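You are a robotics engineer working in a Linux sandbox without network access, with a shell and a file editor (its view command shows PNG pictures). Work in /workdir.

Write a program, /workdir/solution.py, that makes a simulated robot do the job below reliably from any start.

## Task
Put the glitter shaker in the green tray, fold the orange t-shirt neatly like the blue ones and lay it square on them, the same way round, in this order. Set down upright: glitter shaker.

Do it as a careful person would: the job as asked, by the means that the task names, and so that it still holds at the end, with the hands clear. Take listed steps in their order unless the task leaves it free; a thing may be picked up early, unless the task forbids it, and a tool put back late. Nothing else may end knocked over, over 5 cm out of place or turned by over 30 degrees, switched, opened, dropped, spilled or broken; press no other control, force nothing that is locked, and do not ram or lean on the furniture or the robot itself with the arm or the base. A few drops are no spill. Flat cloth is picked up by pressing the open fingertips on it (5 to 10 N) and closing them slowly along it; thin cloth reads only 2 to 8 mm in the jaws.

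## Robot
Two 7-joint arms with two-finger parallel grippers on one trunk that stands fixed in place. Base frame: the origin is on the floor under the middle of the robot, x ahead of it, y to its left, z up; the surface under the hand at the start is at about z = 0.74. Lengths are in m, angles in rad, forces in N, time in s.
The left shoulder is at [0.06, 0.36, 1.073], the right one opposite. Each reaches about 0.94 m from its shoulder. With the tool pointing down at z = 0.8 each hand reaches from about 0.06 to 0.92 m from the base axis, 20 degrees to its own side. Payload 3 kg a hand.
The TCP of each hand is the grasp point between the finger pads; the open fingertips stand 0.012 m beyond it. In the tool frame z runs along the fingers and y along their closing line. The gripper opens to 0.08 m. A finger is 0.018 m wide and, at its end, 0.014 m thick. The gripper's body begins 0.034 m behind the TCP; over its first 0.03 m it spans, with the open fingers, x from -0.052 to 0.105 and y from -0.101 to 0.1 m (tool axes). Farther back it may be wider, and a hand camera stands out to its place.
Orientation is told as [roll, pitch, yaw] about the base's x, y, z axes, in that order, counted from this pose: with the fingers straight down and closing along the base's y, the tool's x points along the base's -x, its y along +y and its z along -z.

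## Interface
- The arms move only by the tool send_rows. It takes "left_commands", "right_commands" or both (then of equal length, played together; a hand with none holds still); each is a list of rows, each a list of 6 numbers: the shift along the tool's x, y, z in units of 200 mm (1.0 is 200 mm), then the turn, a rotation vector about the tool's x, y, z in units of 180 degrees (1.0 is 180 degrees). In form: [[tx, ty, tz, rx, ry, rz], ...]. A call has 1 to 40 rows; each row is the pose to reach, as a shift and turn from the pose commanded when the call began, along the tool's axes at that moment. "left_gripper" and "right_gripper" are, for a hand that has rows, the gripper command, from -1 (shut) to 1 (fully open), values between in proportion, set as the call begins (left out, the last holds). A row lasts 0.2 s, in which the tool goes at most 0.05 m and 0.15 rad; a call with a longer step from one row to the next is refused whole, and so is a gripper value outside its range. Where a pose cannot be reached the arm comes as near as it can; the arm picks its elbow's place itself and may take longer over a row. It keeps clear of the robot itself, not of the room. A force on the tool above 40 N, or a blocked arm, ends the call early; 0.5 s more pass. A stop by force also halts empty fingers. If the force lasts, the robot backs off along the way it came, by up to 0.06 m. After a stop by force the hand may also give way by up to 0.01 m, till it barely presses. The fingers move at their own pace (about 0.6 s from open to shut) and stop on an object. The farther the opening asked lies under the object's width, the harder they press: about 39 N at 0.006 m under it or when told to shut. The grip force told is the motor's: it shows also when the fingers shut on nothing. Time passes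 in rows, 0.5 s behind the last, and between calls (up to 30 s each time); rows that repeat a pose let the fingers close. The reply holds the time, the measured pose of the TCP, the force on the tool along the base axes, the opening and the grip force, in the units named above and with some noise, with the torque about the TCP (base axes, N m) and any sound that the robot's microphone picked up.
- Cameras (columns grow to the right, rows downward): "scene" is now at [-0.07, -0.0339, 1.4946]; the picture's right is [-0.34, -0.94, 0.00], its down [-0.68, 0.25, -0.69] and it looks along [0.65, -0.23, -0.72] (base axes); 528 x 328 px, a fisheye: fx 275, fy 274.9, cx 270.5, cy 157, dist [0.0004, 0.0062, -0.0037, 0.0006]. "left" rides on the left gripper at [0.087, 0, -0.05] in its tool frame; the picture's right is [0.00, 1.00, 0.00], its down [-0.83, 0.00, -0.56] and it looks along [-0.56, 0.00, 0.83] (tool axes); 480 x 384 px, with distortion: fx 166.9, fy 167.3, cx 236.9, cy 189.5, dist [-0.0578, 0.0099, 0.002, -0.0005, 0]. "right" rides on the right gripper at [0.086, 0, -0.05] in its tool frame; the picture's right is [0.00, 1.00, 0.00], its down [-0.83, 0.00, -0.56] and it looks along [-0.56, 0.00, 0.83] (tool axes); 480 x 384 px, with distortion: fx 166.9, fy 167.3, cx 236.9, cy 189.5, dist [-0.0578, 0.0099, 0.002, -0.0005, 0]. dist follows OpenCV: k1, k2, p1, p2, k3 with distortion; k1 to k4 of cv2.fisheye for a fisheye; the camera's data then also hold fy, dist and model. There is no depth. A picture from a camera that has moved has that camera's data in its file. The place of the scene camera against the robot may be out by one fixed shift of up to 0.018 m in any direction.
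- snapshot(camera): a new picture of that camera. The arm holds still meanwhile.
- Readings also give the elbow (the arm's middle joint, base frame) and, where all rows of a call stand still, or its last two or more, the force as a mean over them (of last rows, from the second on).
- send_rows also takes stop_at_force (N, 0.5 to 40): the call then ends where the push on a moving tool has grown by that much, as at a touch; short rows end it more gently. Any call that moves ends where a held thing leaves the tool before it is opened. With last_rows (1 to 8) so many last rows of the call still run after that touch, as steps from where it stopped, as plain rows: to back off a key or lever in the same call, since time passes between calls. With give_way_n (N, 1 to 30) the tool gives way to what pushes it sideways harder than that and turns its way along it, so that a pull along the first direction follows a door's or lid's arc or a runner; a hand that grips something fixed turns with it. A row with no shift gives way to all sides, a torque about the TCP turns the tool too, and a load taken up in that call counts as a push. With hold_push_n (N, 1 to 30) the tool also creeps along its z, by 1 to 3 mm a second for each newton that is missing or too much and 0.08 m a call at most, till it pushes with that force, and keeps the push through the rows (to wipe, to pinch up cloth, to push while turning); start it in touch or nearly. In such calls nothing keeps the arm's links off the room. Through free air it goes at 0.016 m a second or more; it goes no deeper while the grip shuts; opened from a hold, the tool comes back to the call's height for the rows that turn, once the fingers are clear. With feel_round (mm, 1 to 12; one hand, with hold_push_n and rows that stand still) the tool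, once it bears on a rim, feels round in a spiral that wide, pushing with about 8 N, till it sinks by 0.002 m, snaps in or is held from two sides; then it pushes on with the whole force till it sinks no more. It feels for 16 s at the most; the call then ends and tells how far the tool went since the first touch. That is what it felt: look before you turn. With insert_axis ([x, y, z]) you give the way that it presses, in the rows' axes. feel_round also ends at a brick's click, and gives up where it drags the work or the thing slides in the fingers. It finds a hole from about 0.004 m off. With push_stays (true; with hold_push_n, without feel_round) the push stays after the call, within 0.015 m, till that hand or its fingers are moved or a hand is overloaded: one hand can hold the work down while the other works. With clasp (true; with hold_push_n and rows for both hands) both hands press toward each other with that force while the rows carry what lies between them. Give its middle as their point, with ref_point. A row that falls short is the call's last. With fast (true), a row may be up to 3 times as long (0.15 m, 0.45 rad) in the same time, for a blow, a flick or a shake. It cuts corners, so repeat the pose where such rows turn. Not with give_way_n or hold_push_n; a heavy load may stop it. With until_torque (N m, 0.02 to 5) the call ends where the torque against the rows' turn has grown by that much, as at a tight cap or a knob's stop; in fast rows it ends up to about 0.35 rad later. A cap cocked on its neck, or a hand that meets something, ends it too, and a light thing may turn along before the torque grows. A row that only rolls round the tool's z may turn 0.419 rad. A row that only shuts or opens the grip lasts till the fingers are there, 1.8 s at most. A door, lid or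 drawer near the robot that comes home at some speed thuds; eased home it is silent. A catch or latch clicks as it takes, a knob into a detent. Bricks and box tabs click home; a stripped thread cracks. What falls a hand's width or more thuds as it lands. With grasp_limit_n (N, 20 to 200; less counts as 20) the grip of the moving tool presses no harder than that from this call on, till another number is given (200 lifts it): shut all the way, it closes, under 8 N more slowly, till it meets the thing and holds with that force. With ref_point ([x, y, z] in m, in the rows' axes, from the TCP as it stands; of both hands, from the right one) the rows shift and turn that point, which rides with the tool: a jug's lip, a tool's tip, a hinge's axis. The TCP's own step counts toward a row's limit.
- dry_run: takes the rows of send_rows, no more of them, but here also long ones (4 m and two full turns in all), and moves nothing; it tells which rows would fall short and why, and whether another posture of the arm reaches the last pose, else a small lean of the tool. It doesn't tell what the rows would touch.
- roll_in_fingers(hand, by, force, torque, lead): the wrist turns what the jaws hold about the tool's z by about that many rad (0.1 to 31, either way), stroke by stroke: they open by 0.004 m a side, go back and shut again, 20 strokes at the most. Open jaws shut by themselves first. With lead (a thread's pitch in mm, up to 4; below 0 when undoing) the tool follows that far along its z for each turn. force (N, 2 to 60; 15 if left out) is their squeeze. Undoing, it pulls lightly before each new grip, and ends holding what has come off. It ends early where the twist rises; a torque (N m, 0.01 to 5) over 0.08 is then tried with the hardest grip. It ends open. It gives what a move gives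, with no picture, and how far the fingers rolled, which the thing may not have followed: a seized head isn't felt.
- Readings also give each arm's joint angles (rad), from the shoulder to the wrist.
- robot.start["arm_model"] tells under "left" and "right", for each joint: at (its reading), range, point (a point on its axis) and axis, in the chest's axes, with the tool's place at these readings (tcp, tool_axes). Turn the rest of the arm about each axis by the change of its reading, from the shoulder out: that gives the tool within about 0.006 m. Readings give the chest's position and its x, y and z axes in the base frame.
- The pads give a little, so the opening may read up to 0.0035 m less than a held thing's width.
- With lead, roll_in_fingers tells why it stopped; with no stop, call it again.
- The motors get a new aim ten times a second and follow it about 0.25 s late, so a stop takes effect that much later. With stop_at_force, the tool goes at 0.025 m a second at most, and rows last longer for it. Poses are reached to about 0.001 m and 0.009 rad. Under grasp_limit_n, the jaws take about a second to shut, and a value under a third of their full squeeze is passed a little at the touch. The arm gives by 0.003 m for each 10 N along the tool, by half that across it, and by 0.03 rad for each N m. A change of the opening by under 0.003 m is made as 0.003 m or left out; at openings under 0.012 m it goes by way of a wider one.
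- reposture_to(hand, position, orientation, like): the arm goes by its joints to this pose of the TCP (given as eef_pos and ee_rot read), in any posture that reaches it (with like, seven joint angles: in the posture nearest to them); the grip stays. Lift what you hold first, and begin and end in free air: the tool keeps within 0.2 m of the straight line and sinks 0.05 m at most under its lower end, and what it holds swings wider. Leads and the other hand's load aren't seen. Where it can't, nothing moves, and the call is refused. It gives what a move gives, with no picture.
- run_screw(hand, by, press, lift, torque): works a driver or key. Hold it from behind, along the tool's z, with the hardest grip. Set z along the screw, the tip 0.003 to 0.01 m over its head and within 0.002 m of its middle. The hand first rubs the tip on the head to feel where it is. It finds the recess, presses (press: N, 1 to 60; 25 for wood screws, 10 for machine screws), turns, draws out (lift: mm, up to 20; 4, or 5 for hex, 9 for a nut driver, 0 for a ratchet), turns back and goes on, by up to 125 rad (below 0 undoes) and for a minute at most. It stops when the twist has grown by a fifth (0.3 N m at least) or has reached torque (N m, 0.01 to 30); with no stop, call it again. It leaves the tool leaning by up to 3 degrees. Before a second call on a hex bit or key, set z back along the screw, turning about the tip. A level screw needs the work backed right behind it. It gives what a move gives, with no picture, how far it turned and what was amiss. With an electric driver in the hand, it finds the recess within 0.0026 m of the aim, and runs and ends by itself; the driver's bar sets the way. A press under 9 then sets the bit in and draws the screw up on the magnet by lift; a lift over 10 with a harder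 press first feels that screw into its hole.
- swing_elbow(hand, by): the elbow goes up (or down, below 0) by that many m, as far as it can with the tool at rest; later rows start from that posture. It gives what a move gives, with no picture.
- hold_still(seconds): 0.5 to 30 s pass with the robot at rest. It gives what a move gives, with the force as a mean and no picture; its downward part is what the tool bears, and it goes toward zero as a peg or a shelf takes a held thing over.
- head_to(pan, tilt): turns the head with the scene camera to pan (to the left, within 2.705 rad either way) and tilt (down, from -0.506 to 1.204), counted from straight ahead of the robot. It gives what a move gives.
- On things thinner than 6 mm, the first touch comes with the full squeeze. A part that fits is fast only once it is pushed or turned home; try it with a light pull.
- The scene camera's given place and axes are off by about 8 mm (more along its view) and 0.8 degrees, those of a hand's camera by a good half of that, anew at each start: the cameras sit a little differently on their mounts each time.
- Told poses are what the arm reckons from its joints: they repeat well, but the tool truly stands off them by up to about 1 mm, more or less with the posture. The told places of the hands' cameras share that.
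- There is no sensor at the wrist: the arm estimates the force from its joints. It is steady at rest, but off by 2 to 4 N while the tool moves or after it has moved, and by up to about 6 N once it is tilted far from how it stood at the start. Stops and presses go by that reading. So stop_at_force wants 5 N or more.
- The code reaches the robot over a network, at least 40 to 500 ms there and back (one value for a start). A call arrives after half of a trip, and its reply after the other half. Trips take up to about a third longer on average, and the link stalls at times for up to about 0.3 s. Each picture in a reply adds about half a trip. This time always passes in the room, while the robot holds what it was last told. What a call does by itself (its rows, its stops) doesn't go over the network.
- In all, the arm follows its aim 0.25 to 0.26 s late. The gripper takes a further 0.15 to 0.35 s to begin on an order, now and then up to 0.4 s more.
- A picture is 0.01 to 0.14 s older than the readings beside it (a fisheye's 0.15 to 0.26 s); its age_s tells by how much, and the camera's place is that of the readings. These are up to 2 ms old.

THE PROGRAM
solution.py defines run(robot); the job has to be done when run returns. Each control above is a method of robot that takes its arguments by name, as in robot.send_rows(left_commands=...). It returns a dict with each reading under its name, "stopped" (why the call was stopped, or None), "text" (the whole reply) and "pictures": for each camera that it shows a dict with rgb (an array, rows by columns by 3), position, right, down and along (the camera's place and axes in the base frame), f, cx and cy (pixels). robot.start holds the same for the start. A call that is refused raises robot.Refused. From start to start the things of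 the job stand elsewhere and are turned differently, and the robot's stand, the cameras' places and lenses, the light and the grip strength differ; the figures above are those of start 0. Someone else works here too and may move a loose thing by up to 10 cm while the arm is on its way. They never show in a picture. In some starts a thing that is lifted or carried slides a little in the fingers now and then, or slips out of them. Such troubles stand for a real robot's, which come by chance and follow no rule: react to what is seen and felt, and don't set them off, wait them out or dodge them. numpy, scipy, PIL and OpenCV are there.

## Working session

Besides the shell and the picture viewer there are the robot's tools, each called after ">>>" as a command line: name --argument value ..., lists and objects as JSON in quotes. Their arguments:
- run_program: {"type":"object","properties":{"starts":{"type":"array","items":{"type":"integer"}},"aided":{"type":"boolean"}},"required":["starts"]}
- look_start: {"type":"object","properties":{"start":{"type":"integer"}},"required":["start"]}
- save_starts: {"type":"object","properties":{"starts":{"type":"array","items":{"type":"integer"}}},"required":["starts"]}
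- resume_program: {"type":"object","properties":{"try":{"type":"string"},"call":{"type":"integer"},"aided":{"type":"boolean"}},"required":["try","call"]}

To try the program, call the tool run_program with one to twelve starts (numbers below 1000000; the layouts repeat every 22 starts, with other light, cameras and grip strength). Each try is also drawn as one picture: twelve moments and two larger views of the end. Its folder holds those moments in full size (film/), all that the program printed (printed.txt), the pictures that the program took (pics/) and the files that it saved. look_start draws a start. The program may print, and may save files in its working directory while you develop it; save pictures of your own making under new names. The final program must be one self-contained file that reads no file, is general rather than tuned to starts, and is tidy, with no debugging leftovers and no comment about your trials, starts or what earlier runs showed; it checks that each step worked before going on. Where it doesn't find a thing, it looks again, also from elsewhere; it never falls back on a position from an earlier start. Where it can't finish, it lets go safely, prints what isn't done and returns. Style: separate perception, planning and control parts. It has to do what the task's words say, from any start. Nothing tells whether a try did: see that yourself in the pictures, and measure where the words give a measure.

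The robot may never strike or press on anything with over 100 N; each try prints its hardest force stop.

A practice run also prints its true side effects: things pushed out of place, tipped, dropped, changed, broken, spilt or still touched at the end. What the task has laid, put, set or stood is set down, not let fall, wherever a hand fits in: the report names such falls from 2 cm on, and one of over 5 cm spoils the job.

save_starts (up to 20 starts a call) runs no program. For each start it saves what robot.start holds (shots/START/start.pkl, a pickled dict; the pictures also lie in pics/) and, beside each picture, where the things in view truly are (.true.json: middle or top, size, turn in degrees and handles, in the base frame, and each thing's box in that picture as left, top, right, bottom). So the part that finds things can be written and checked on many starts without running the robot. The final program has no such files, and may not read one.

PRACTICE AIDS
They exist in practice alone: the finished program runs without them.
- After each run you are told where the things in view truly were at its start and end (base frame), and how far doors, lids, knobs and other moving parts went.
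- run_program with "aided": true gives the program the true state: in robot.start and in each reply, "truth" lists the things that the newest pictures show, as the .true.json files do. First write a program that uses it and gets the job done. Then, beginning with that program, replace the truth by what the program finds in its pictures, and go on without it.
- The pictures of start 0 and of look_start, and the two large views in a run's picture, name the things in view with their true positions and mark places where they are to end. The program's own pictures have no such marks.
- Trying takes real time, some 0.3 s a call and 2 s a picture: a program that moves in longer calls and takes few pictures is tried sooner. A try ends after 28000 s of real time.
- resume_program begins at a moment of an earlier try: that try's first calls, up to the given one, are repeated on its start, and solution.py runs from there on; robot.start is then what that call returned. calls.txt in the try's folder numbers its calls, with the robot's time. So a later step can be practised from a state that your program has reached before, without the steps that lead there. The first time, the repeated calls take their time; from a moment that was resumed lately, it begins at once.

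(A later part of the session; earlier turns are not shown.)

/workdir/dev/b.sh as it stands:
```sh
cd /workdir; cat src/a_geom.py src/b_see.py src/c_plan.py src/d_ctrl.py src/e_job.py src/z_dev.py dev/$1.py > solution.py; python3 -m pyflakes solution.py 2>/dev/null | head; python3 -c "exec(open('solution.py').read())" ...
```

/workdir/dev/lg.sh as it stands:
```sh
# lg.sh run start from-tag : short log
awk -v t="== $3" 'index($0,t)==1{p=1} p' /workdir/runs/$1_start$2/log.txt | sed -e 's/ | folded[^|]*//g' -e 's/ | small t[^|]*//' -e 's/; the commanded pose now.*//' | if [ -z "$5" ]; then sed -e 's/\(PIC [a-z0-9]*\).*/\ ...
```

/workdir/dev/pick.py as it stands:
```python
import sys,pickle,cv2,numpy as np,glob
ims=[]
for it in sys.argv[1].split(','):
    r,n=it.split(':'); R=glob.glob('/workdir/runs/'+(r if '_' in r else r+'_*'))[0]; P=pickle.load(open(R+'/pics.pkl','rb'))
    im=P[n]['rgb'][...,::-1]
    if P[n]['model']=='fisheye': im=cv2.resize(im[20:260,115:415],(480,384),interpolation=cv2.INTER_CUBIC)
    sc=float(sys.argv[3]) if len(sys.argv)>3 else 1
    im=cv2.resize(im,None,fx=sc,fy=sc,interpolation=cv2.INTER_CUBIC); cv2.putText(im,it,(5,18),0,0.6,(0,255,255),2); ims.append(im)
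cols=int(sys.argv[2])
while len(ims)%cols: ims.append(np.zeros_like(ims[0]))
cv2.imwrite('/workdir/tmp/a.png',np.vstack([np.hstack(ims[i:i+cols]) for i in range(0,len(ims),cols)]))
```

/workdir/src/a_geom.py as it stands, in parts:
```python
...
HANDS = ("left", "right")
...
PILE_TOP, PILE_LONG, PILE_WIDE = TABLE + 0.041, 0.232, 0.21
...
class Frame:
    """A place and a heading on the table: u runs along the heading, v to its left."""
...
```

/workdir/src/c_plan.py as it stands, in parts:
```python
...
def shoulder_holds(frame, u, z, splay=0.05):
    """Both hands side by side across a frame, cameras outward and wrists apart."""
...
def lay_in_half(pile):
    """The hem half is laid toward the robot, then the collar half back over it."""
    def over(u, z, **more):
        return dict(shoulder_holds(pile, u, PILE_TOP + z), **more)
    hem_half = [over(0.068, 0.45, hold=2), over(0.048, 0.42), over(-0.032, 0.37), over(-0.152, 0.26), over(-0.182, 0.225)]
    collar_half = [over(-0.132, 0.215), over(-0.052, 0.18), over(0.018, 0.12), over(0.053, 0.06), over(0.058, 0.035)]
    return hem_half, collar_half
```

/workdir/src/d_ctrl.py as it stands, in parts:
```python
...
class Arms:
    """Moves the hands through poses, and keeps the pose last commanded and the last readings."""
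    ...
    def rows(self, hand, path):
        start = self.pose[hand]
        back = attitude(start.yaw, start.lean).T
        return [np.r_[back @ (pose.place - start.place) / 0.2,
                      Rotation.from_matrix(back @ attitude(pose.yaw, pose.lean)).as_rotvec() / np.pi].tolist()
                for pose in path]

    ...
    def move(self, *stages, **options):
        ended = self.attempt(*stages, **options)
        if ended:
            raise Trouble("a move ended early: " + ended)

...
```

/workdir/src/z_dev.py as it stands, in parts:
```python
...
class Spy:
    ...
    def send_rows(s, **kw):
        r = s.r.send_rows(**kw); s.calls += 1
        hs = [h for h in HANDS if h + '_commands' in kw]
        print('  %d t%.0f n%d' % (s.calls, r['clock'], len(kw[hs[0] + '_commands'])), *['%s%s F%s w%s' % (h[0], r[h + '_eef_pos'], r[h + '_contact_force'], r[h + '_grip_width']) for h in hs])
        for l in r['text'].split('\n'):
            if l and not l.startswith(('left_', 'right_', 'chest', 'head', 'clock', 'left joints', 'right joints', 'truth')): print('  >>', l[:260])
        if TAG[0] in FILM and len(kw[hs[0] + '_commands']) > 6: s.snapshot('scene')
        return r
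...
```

View /workdir/tmp/b.png

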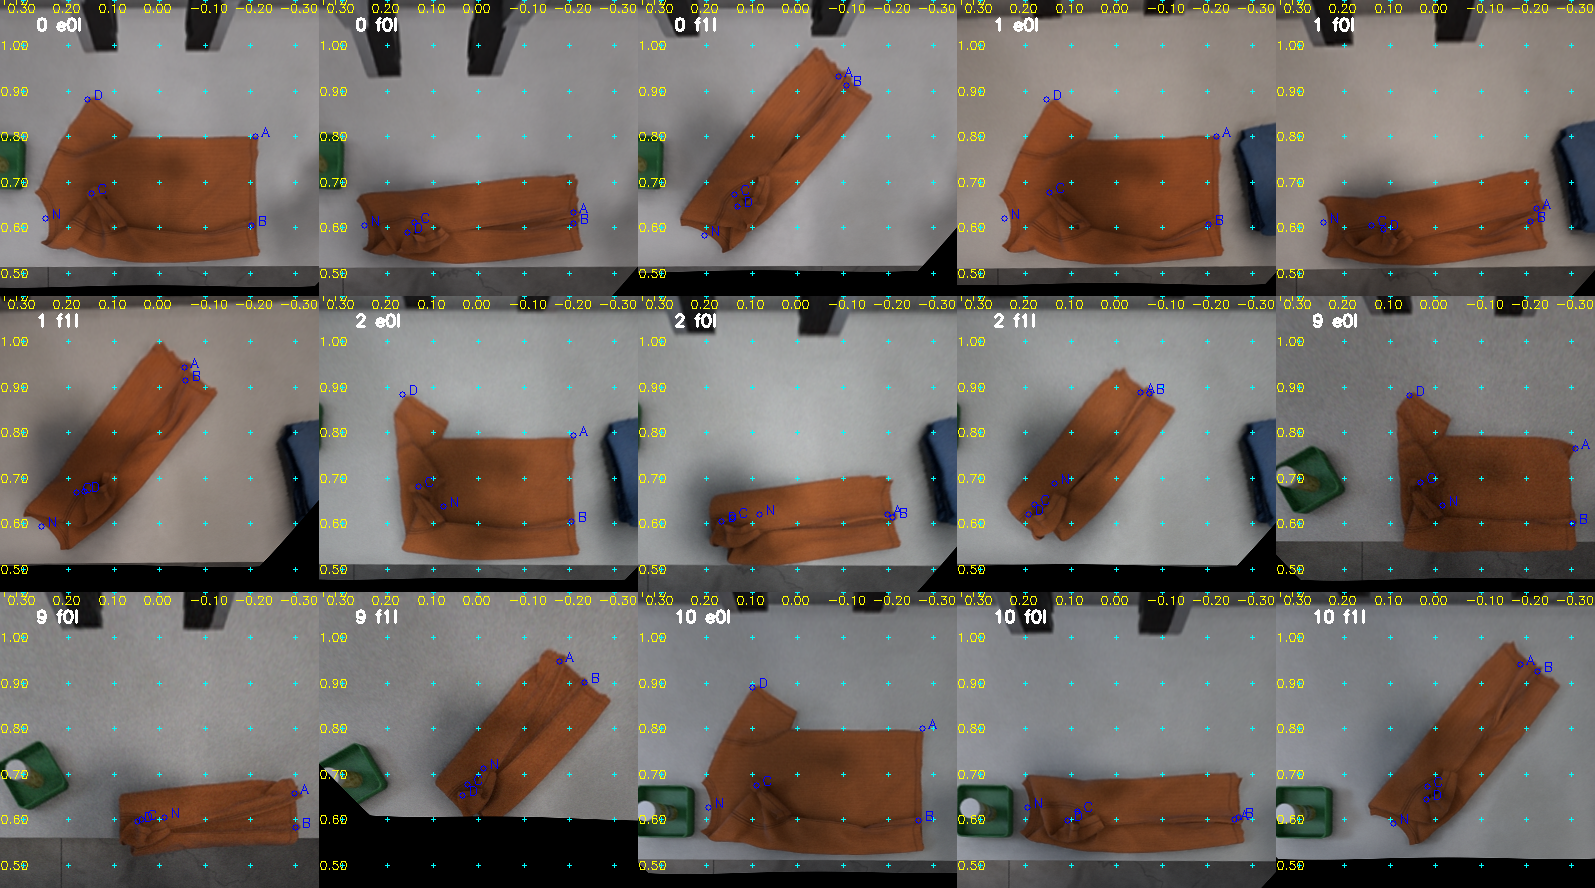

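```bash
cd /workdir; sed -i "s/if l and not l.startswith((/if l and not l.startswith(('stops so far', /" src/z_dev.py; sed -i "s#^awk \(.*\)| sed -e 's/ | folded#awk \1| grep -v 'stops so far' | sed -e 's/ | folded#" dev/lg.sh; cat dev/lg.sh | tail -1 | cut -c1-150
```

```text
awk -v t="== $3" 'index($0,t)==1{p=1} p' /workdir/runs/$1_start$2/log.txt | grep -v 'stops so far' | sed -e 's/ | folded[^|]*//g' -e 's/ | small t[^|]
```

```bash
cd /workdir; python3 dev/pick.py 041_start2:c5s,041_start2:c6s,041_start2:d0s,041_start2:d1s,041_start9:c4s,041_start9:c5s,041_start9:d0s,041_start9:d1s,041_start0:c5s,041_start0:c6s,041_start0:d0s,041_start0:d1s 4 0.8; for s in 2 9 0 1 10; do W=300 bash dev/lg.sh 041 $s c 100 t | grep -E 'PIC (c[4-7]|d[01])' | sed -e 's/glitter[^|]*| //' | cut -c1-170; echo; done
```

```text
  26 PIC c4r shirt ABCD [[0.64, 0.257, 0.767], [0.619, 0.216, 0.742], [0.704, 0.347, 0.758], [0.672, -0.108, 0.741]] N [0.672, 0.083, 0.772]| folded  [0.728, -0.383, 0.75
  32 PIC c5s shirt ABCD [[0.524, -0.178, 0.751], [0.52, 0.179, 0.742], [0.859, 0.247, 0.838], [0.859, -0.243, 0.827]] N [0.808, -0.016, 0.746]| folded  [0.728, -0.383, 0.
  37 PIC c6s shirt ABCD [[0.527, -0.178, 0.751], [0.518, 0.179, 0.742], [0.859, 0.247, 0.839], [0.864, -0.244, 0.741]] N [0.807, -0.01, 0.746]
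  38 PIC c7r shirt ABCD [[0.527, -0.178, 0.751], [0.518, 0.179, 0.742], [0.859, 0.246, 0.839], [0.864, -0.244, 0.741]] N [0.807, -0.01, 0.746]
  44 PIC d0s shirt ABCD [[0.797, -0.155, 0.999], [0.722, -0.172, 1.316], [0.72, 0.189, 1.28], [0.74, 0.016, 0.792]] N [0.728, 0.038, 1.049]
  46 PIC d1s shirt ABCD [[0.906, -0.175, 0.843], [0.874, -0.137, 1.163], [0.808, 0.221, 1.2], [0.919, 0.153, 0.743]] N [0.824, 0.108, 0.949]

  44 PIC c4s shirt ABCD [[0.571, -0.269, 0.751], [0.567, 0.086, 0.742], [0.86, 0.155, 0.892], [0.863, -0.326, 0.878]] N [0.823, -0.109, 0.789]| folded  [0.781, -0.552, 0.
  49 PIC c5s shirt ABCD [[0.586, -0.269, 0.751], [0.551, 0.085, 0.741], [0.859, 0.156, 0.89], [0.876, -0.314, 0.741]] N [0.826, -0.08, 0.753]
  50 PIC c6r shirt ABCD [[0.586, -0.269, 0.751], [0.551, 0.085, 0.741], [0.859, 0.156, 0.89], [0.876, -0.314, 0.741]] N [0.826, -0.08, 0.753]
  56 PIC d0s shirt ABCD [[0.792, -0.329, 1.008], [0.722, -0.27, 1.317], [0.719, 0.1, 1.282], [0.732, -0.08, 0.799]] N [0.773, -0.032, 1.048]
  58 PIC d1s shirt ABCD [[0.885, -0.288, 0.846], [0.881, -0.234, 1.163], [0.815, 0.131, 1.201], [0.918, 0.051, 0.741]] N [0.837, 0.016, 0.949]

  36 PIC c4r shirt ABCD [[0.644, 0.157, 0.767], [0.622, 0.117, 0.742], [0.71, 0.245, 0.758], [0.664, -0.209, 0.741]] N [0.67, -0.019, 0.772]| folded  [0.728, -0.501, 0.75
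  42 PIC c5s shirt ABCD [[0.525, -0.177, 0.751], [0.522, 0.18, 0.742], [0.859, 0.248, 0.843], [0.86, -0.243, 0.831]] N [0.808, -0.014, 0.747]| folded  [0.728, -0.501, 0.7
  47 PIC c6s shirt ABCD [[0.529, -0.177, 0.751], [0.519, 0.18, 0.742], [0.859, 0.249, 0.845], [0.866, -0.243, 0.741]] N [0.807, -0.007, 0.746]
  48 PIC c7r shirt ABCD [[0.529, -0.177, 0.751], [0.519, 0.18, 0.742], [0.859, 0.249, 0.845], [0.866, -0.243, 0.741]] N [0.807, -0.007, 0.746]
  54 PIC d0s shirt ABCD [[0.785, -0.147, 0.998], [0.721, -0.171, 1.317], [0.718, 0.191, 1.284], [0.731, 0.016, 0.792]] N [0.774, 0.061, 1.049]
  56 PIC d1s shirt ABCD [[0.915, -0.166, 0.844], [0.874, -0.135, 1.165], [0.806, 0.224, 1.204], [0.884, 0.154, 0.743]] N [0.888, 0.158, 0.953]

  26 PIC c4r shirt ABCD [[0.613, 0.23, 0.767], [0.594, 0.188, 0.742], [0.671, 0.324, 0.757], [0.665, -0.133, 0.741]] N [0.654, 0.058, 0.772]| folded  [0.711, -0.364, 0.75
  33 PIC c5s shirt ABCD [[0.523, -0.188, 0.751], [0.513, 0.17, 0.742], [0.86, 0.246, 0.842], [0.861, -0.238, 0.831]] N [0.807, -0.017, 0.746]| folded  [0.711, -0.364, 0.7
  38 PIC c6s shirt ABCD [[0.526, -0.189, 0.75], [0.511, 0.169, 0.742], [0.86, 0.246, 0.842], [0.87, -0.242, 0.741]] N [0.806, -0.011, 0.746]
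  39 PIC c7r shirt ABCD [[0.526, -0.189, 0.75], [0.511, 0.169, 0.742], [0.86, 0.246, 0.841], [0.87, -0.242, 0.741]] N [0.806, -0.011, 0.746]
  45 PIC d0s shirt ABCD [[0.773, -0.201, 0.995], [0.724, -0.173, 1.317], [0.72, 0.189, 1.283], [0.727, 0.005, 0.792]] N [0.76, 0.168, 1.021]
  47 PIC d1s shirt ABCD [[0.926, -0.167, 0.845], [0.874, -0.138, 1.163], [0.808, 0.22, 1.204], [0.887, 0.143, 0.742]] N [0.882, 0.215, 0.948]

  43 PIC c4s shirt ABCD [[0.526, -0.235, 0.751], [0.524, 0.123, 0.742], [0.859, 0.191, 0.841], [0.86, -0.295, 0.83]] N [0.808, -0.072, 0.747]| folded  [0.813, -0.52, 0.75
  48 PIC c5s shirt ABCD [[0.53, -0.236, 0.751], [0.521, 0.123, 0.742], [0.859, 0.191, 0.841], [0.872, -0.299, 0.741]] N [0.807, -0.064, 0.746]
  49 PIC c6r shirt ABCD [[0.53, -0.236, 0.751], [0.521, 0.123, 0.742], [0.859, 0.191, 0.841], [0.872, -0.299, 0.741]] N [0.807, -0.064, 0.746]
  55 PIC d0s shirt ABCD [[0.796, -0.203, 1.0], [0.722, -0.232, 1.318], [0.719, 0.134, 1.282], [0.726, -0.047, 0.792]] N [0.726, 0.126, 1.018]
  57 PIC d1s shirt ABCD [[0.925, -0.229, 0.843], [0.873, -0.197, 1.164], [0.807, 0.167, 1.201], [0.898, 0.092, 0.744]] N [0.834, 0.206, 0.945]
```

View /workdir/tmp/a.png

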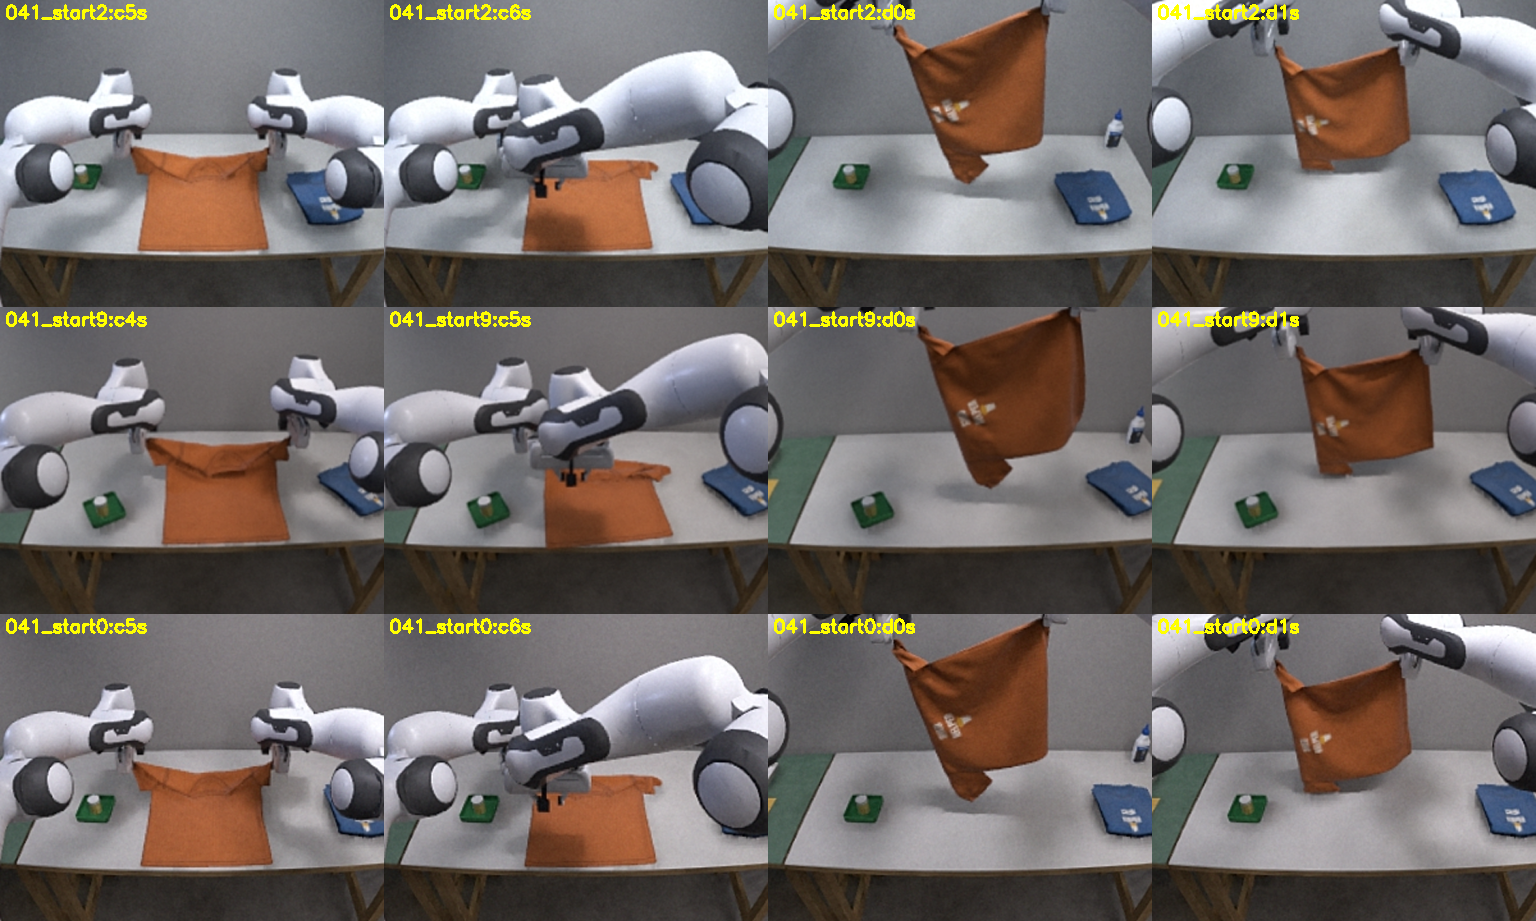

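```bash
cd /workdir; W=150 bash dev/lg.sh 041 4 c 90 | head -24; echo; W=150 bash dev/lg.sh 041 10 g 26; echo; W=250 bash dev/lg.sh 041 9 i 9;  W=250 bash dev/lg.sh 041 10 i 6; python3 dev/pick.py 041_start10:f0l,041_start10:h0l,041_start4:c0l 3 1.1
```

```text
== c call 24 real 31
  25 t33 n7 l[0.6395, 0.0803, 1.0496] F[-0.6, -0.2, -0.2] w0.08
  26 PIC c0s
  27 PIC c1l
  28 t37 n13 l[0.7988, 0.1946, 0.9097] F[-0.5, -0.4, 0.2] w0.04 r[0.7558, -0.0614, 0.9096] F[1.0, -0.6, 1.3] w0.052
  29 PIC c2s
  30 PIC c3l
  31 PIC c4r
  32 t40 n3 l[0.8173, 0.2827, 0.8354] F[0.0, -0.7, 0.2] w0.04 r[0.7434, -0.1562, 0.8326] F[-0.5, -0.3, 1.8] w0.052
  33 t41 n5 l[0.82, 0.2812, 0.7736] F[-5.2, -1.9, 30.5] w0.0405 r[0.7437, -0.1557, 0.7552] F[1.8, -2.5, 5.4] w0.052
  34 t42 n1 l[0.8199, 0.2813, 0.7738] F[-1.8, -0.5, 24.6] w0.04
  35 t43 n1 l[0.8194, 0.2833, 0.7742] F[-1.0, 0.3, 18.0] w0.04
  36 t44 n1 l[0.8192, 0.2831, 0.7745] F[0.1, -0.2, 11.7] w0.0398
  37 t49 n1 l[0.8191, 0.282, 0.7743] F[-1.6, -1.0, 11.8] w0.0 r[0.744, -0.1558, 0.7556] F[0.8, 0.2, 6.0] w0.0054
  38 t50 n2 l[0.8173, 0.2831, 0.7816] F[-1.3, -0.5, -1.0] w0.0 r[0.7433, -0.1559, 0.7676] F[1.8, -0.4, 1.0] w0.0053
  39 t52 n1 l[0.8173, 0.283, 0.7816] F[-1.4, -0.7, -1.1] w0.03 r[0.7434, -0.1559, 0.7677] F[1.7, -0.4, 1.0] w0.0303
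  40 t53 n4 l[0.8172, 0.284, 0.8713] F[-0.3, -1.1, -1.6] w0.03 r[0.7437, -0.1566, 0.8573] F[-0.3, -1.9, 0.0] w0.0303
  41 t56 n11 r[0.6193, -0.4405, 1.0198] F[0.3, -0.9, 0.8] w0.0303
  42 PIC c5s
  43 t60 n14 l[0.6387, 0.0801, 1.0492] F[0.6, -0.9, -1.1] w0.03
  44 PIC c6s
  45 PIC c7l
  46 t64 n13 l[0.798, 0.1944, 0.9103] F[-1.0, -1.7, -0.1] w0.04 r[0.7553, -0.0718, 0.9102] F[-0.2, -2.0, 1.6] w0.0524
  47 PIC c8s

== g call 84 real 434
  85 t145 n10 l[0.5796, 0.4004, 1.0202] F[-1.2, 0.6, -0.1] w0.0503
  86 t148 n6 r[0.6796, -0.4615, 1.03] F[-0.9, -1.5, -0.8] w0.0601
  87 PIC g0r
  88 t152 n15 r[0.8633, -0.6629, 0.8143] F[0.3, -2.1, -0.7] w0.0799
  89 t154 n6 r[0.863, -0.6626, 0.7746] F[1.1, -1.9, 0.4] w0.0799
  >> stopped in row 6 (right hand): the force on the tool changed by as much as was asked
  90 t155 n3 r[0.8626, -0.6628, 0.8736] F[-0.4, -2.9, 1.8] w0.0799
  91 t159 n13 r[0.7276, -0.5144, 1.0289] F[1.8, -1.8, -0.3] w0.0799
  92 PIC g1r
pile [ 0.79920436 -0.51471687] 1.767453213813228 goal [ 0.65781441 -0.31624263] 26.354482116921996 is [ 0.80121808 -0.51449102] 1.3911583872158921
== h call 92 real 445
  93 t161 n6 r[0.6388, -0.4638, 0.9681] F[1.8, -2.3, 0.7] w0.0799
  94 t164 n10 l[0.6978, -0.0131, 1.0495] F[-0.8, 1.0, 0.9] w0.0503
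  95 PIC h0l
strip [0.58520002 0.08324567] -40.541703281447326 0.1528066293956183
  96 t171 n28 l[0.6561, 0.133, 0.8449] F[-0.6, 2.3, 0.4] w0.0552 r[0.5459, 0.0034, 0.8419] F[1.5, -2.3, 1.7] w0.055
  97 t174 n6 l[0.656, 0.1326, 0.7558] F[-0.3, 0.5, 2.6] w0.0552 r[0.5467, 0.0038, 0.7528] F[-2.3, -4.5, 2.9] w0.0549
  98 t175 n1 l[0.6562, 0.1325, 0.7554] F[-0.6, 0.8, 4.7] w0.0552 r[0.5466, 0.0039, 0.7528] F[-0.8, -6.0, 5.1] w0.0546
  99 t175 n1 r[0.5466, 0.0041, 0.7527] F[-4.4, -7.4, 10.2] w0.0547
  100 t177 n1 l[0.6565, 0.1322, 0.756] F[-0.1, 0.9, 1.8] w0.0195 r[0.5477, 0.0041, 0.7527] F[-0.7, -2.6, 1.1] w0.0153
  >> stopped in row 1 (right hand): the force on the tool passed its limit at 40 N (the readings are from after the stop); the commanded pose is now t
  101 t178 n2 l[0.6565, 0.1326, 0.7698] F[-1.2, 1.3, -0.9] w0.0036 r[0.5484, 0.004, 0.7669] F[0.7, -0.5, -2.2] w0.0234
  102 t179 n1 l[0.6566, 0.1322, 0.7703] F[-1.8, 0.8, -0.6] w0.0297 r[0.5483, 0.004, 0.7671] F[0.3, -0.5, -1.4] w0.0304
  103 t180 n4 l[0.657, 0.132, 0.8602] F[-0.7, 0.5, 0.7] w0.0297 r[0.5482, 0.0039, 0.8577] F[0.1, 0.5, 1.4] w0.0304
  104 t183 n11 r[0.6399, -0.4644, 0.9699] F[-0.2, -2.0, -0.3] w0.0304

== i call 104 real 518
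  105 t199 n27 l[0.6552, -0.2338, 1.2513] F[-1.1, 0.8, -1.1] w0.0049 r[0.7408, -0.3793, 1.2498] F[-2.7, -1.0, 0.2] w0.0019
  106 PIC i0s
  107 t203 n17 l[0.4654, -0.3456, 1.0174] F[0.7, -0.9, -0.3] w0.0049 r[0.5434, -0.4959, 1.0045] F[-2.1, 0.8, 0.4] w0.0019
  >> left hand out of reach, approached as far as the arm can: row 17 (row 17: the arm would meet the other arm; short by 0.014 m and 0.017 rad)
  108 PIC i1s
FAIL i Trouble('a move ended early: out of reach')
Traceback (most recent call last):
  File "solution.py", line 1052, in dev_run
== i call 124 real 572
  125 t230 n33 l[0.7554, -0.0387, 1.2481] F[-0.4, 1.0, -1.5] w0.0035 r[0.7246, -0.2306, 1.2501] F[-1.2, -1.4, 0.1] w0.0165
  >> left hand out of reach, approached as far as the arm can: row 20 (row 20: the arm is stretched; short by 0.035 m and 0.07 rad)
  126 PIC i0s
FAIL i Trouble('a move ended early: out of reach')
Traceback (most recent call last):Traceback (most recent call last):
  File "/workdir/dev/pick.py", line 5, in <module>
    im=P[n]['rgb'][...,::-1]
       ~^^^
KeyError: 'c0l'
```

View /workdir/tmp/a.png

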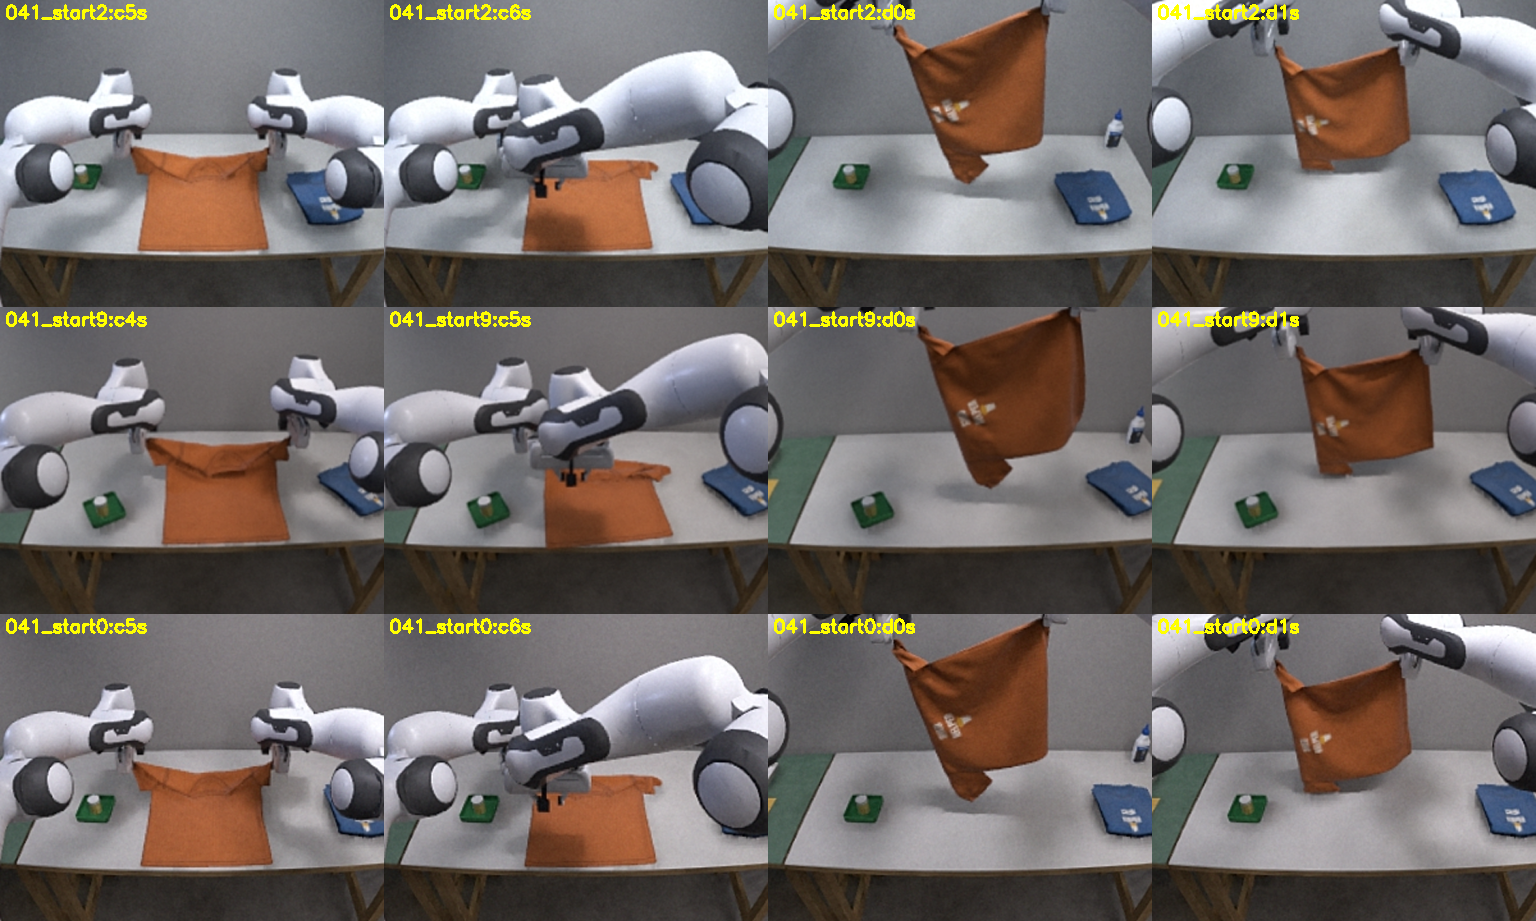

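```bash
cd /workdir; cat > dev/t4.py <<'EOF'
def run(robot):
    global SHOULDERS_APART
    A=Arms(robot); out=[]
    print([ (t['name'],t['size']) for t in robot.start['truth'] if 'tray' in t['name']])
    for apart,splay in ((0.155,0.12),(0.155,0.22)):
        SHOULDERS_APART=apart; shoulder_holds.__defaults__=(splay,)
        A.move(shoulder_holds(Frame([0.62,-0.05],-0.3),0,1.1))
        for x,y in ((0.72,-0.2),(0.70,-0.26),(0.68,-0.22),(0.68,-0.29),(0.65,-0.26),(0.65,-0.32),(0.62,-0.34)):
            line='%.3f %.2f | %.2f %.2f:'%(apart,splay,x,y)
            for deg in (0,9,18,26,34):
                P=Frame([x,y],np.radians(deg)); a,b=lay_in_half(P)
                st=[shoulder_holds(P,0.048,PILE_TOP+0.47)]+a+b+[shoulder_holds(P,0.08,PILE_TOP+0.05)]
                paths={h:[s[h] for s in st] for h in HANDS}
                t=robot.dry_run(**{h+'_commands':A.rows(h,p) for h,p in paths.items()})['text']
                import re
                m=re.findall(r'row (\d+): the arm (is stretched|would meet the other arm|[a-z ]+); short by ([0-9.]+)',t)
                line+=' %d:%s'%(deg,'ok' if not m else ','.join('%s%s%d'%(r,w[0],float(s)*1000) for r,w,s in m[:2]))
                last=t
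            print(line)
    print(last[:300])
EOF
bash dev/b.sh t4
```

```text
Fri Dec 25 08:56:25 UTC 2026
```

>>> run_program --starts '[0]' --aided true

```text
start 0: the program ran to its end; ended at 10 s after 72 calls; force stops 0; side effects: none; picture: runs/042_start0/film.png
truly, at the start (base frame, m): glitter shaker middle [0.706, -0.282, 0.766], turned 119.0 degrees; green tray top [0.74, 0.353, 0.744], turned -93.0 degrees; orange t-shirt middle [0.704, 0.06, 0.75], its own corners (two of the hem, then the upper outer ends) [[0.644, 0.157, 0.767], [0.622, 0.117, 0.742], [0.71, 0.245, 0.758], [0.664, -0.209, 0.741]], the middle of its top edge [0.67, -0.019, 0.772], 42% lying open; small tray middle [0.74, 0.353, 0.752], turned -93.0 degrees
truly, at the end (base frame, m): glitter shaker middle [0.706, -0.282, 0.766], turned 119.0 degrees; green tray top [0.74, 0.353, 0.744], turned -93.0 degrees; orange t-shirt middle [0.704, 0.06, 0.75], its own corners (two of the hem, then the upper outer ends) [[0.644, 0.157, 0.767], [0.622, 0.117, 0.742], [0.71, 0.245, 0.758], [0.664, -0.209, 0.741]], the middle of its top edge [0.67, -0.019, 0.772], 42% lying open
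[('green tray', [0.1, 0.1]), ('small tray', [0.11, 0.11, 0.025])]
0.155 0.12 | 0.72 -0.20: 0:ok 9:ok 18:ok 26:ok 34:5w23
0.155 0.12 | 0.70 -0.26: 0:ok 9:ok 18:ok 26:6w43 34:ok
0.155 0.12 | 0.68 -0.22: 0:ok 9:ok 18:ok 26:ok 34:5w39
0.155 0.12 | 0.68 -0.29: 0:ok 9:ok 18:ok 26:6w19 34:ok
0.155 0.12 | 0.65 -0.26: 0:ok 9:ok 18:ok 26:5w17 34:5w50
0.155 0.12 | 0.65 -0.32: 0:ok 9:ok 18:6w16 26:ok 34:ok
0.155 0.12 | 0.62 -0.34: 0:ok 9:ok 18:6w30 26:ok 34:ok
0.155 0.22 | 0.72 -0.20: 0:ok 9:ok 18:ok 26:ok 34:1i6
0.155 0.22 | 0.70 -0.26: 0:ok 9:ok 18:ok 26:2i19 34:1i11
0.155 0.22 | 0.68 -0.22: 0:ok 9:ok 18:ok 26:ok 34:1i6
0.155 0.22 | 0.68 -0.29: 0:ok 9:ok 18:ok 26:1i5 34:1i11
0.155 0.22 | 0.65 -0.26: 0:ok 9:ok 18:ok 26:ok 34:1i5
0.155 0.22 | 0.65 -0.32: 0:ok 9:ok 18:ok 26:ok 34:1i9
0.155 0.22 | 0.62 -0.34: 0:ok 9:ok 18:ok 26:ok 34:ok
every row is in reach
```

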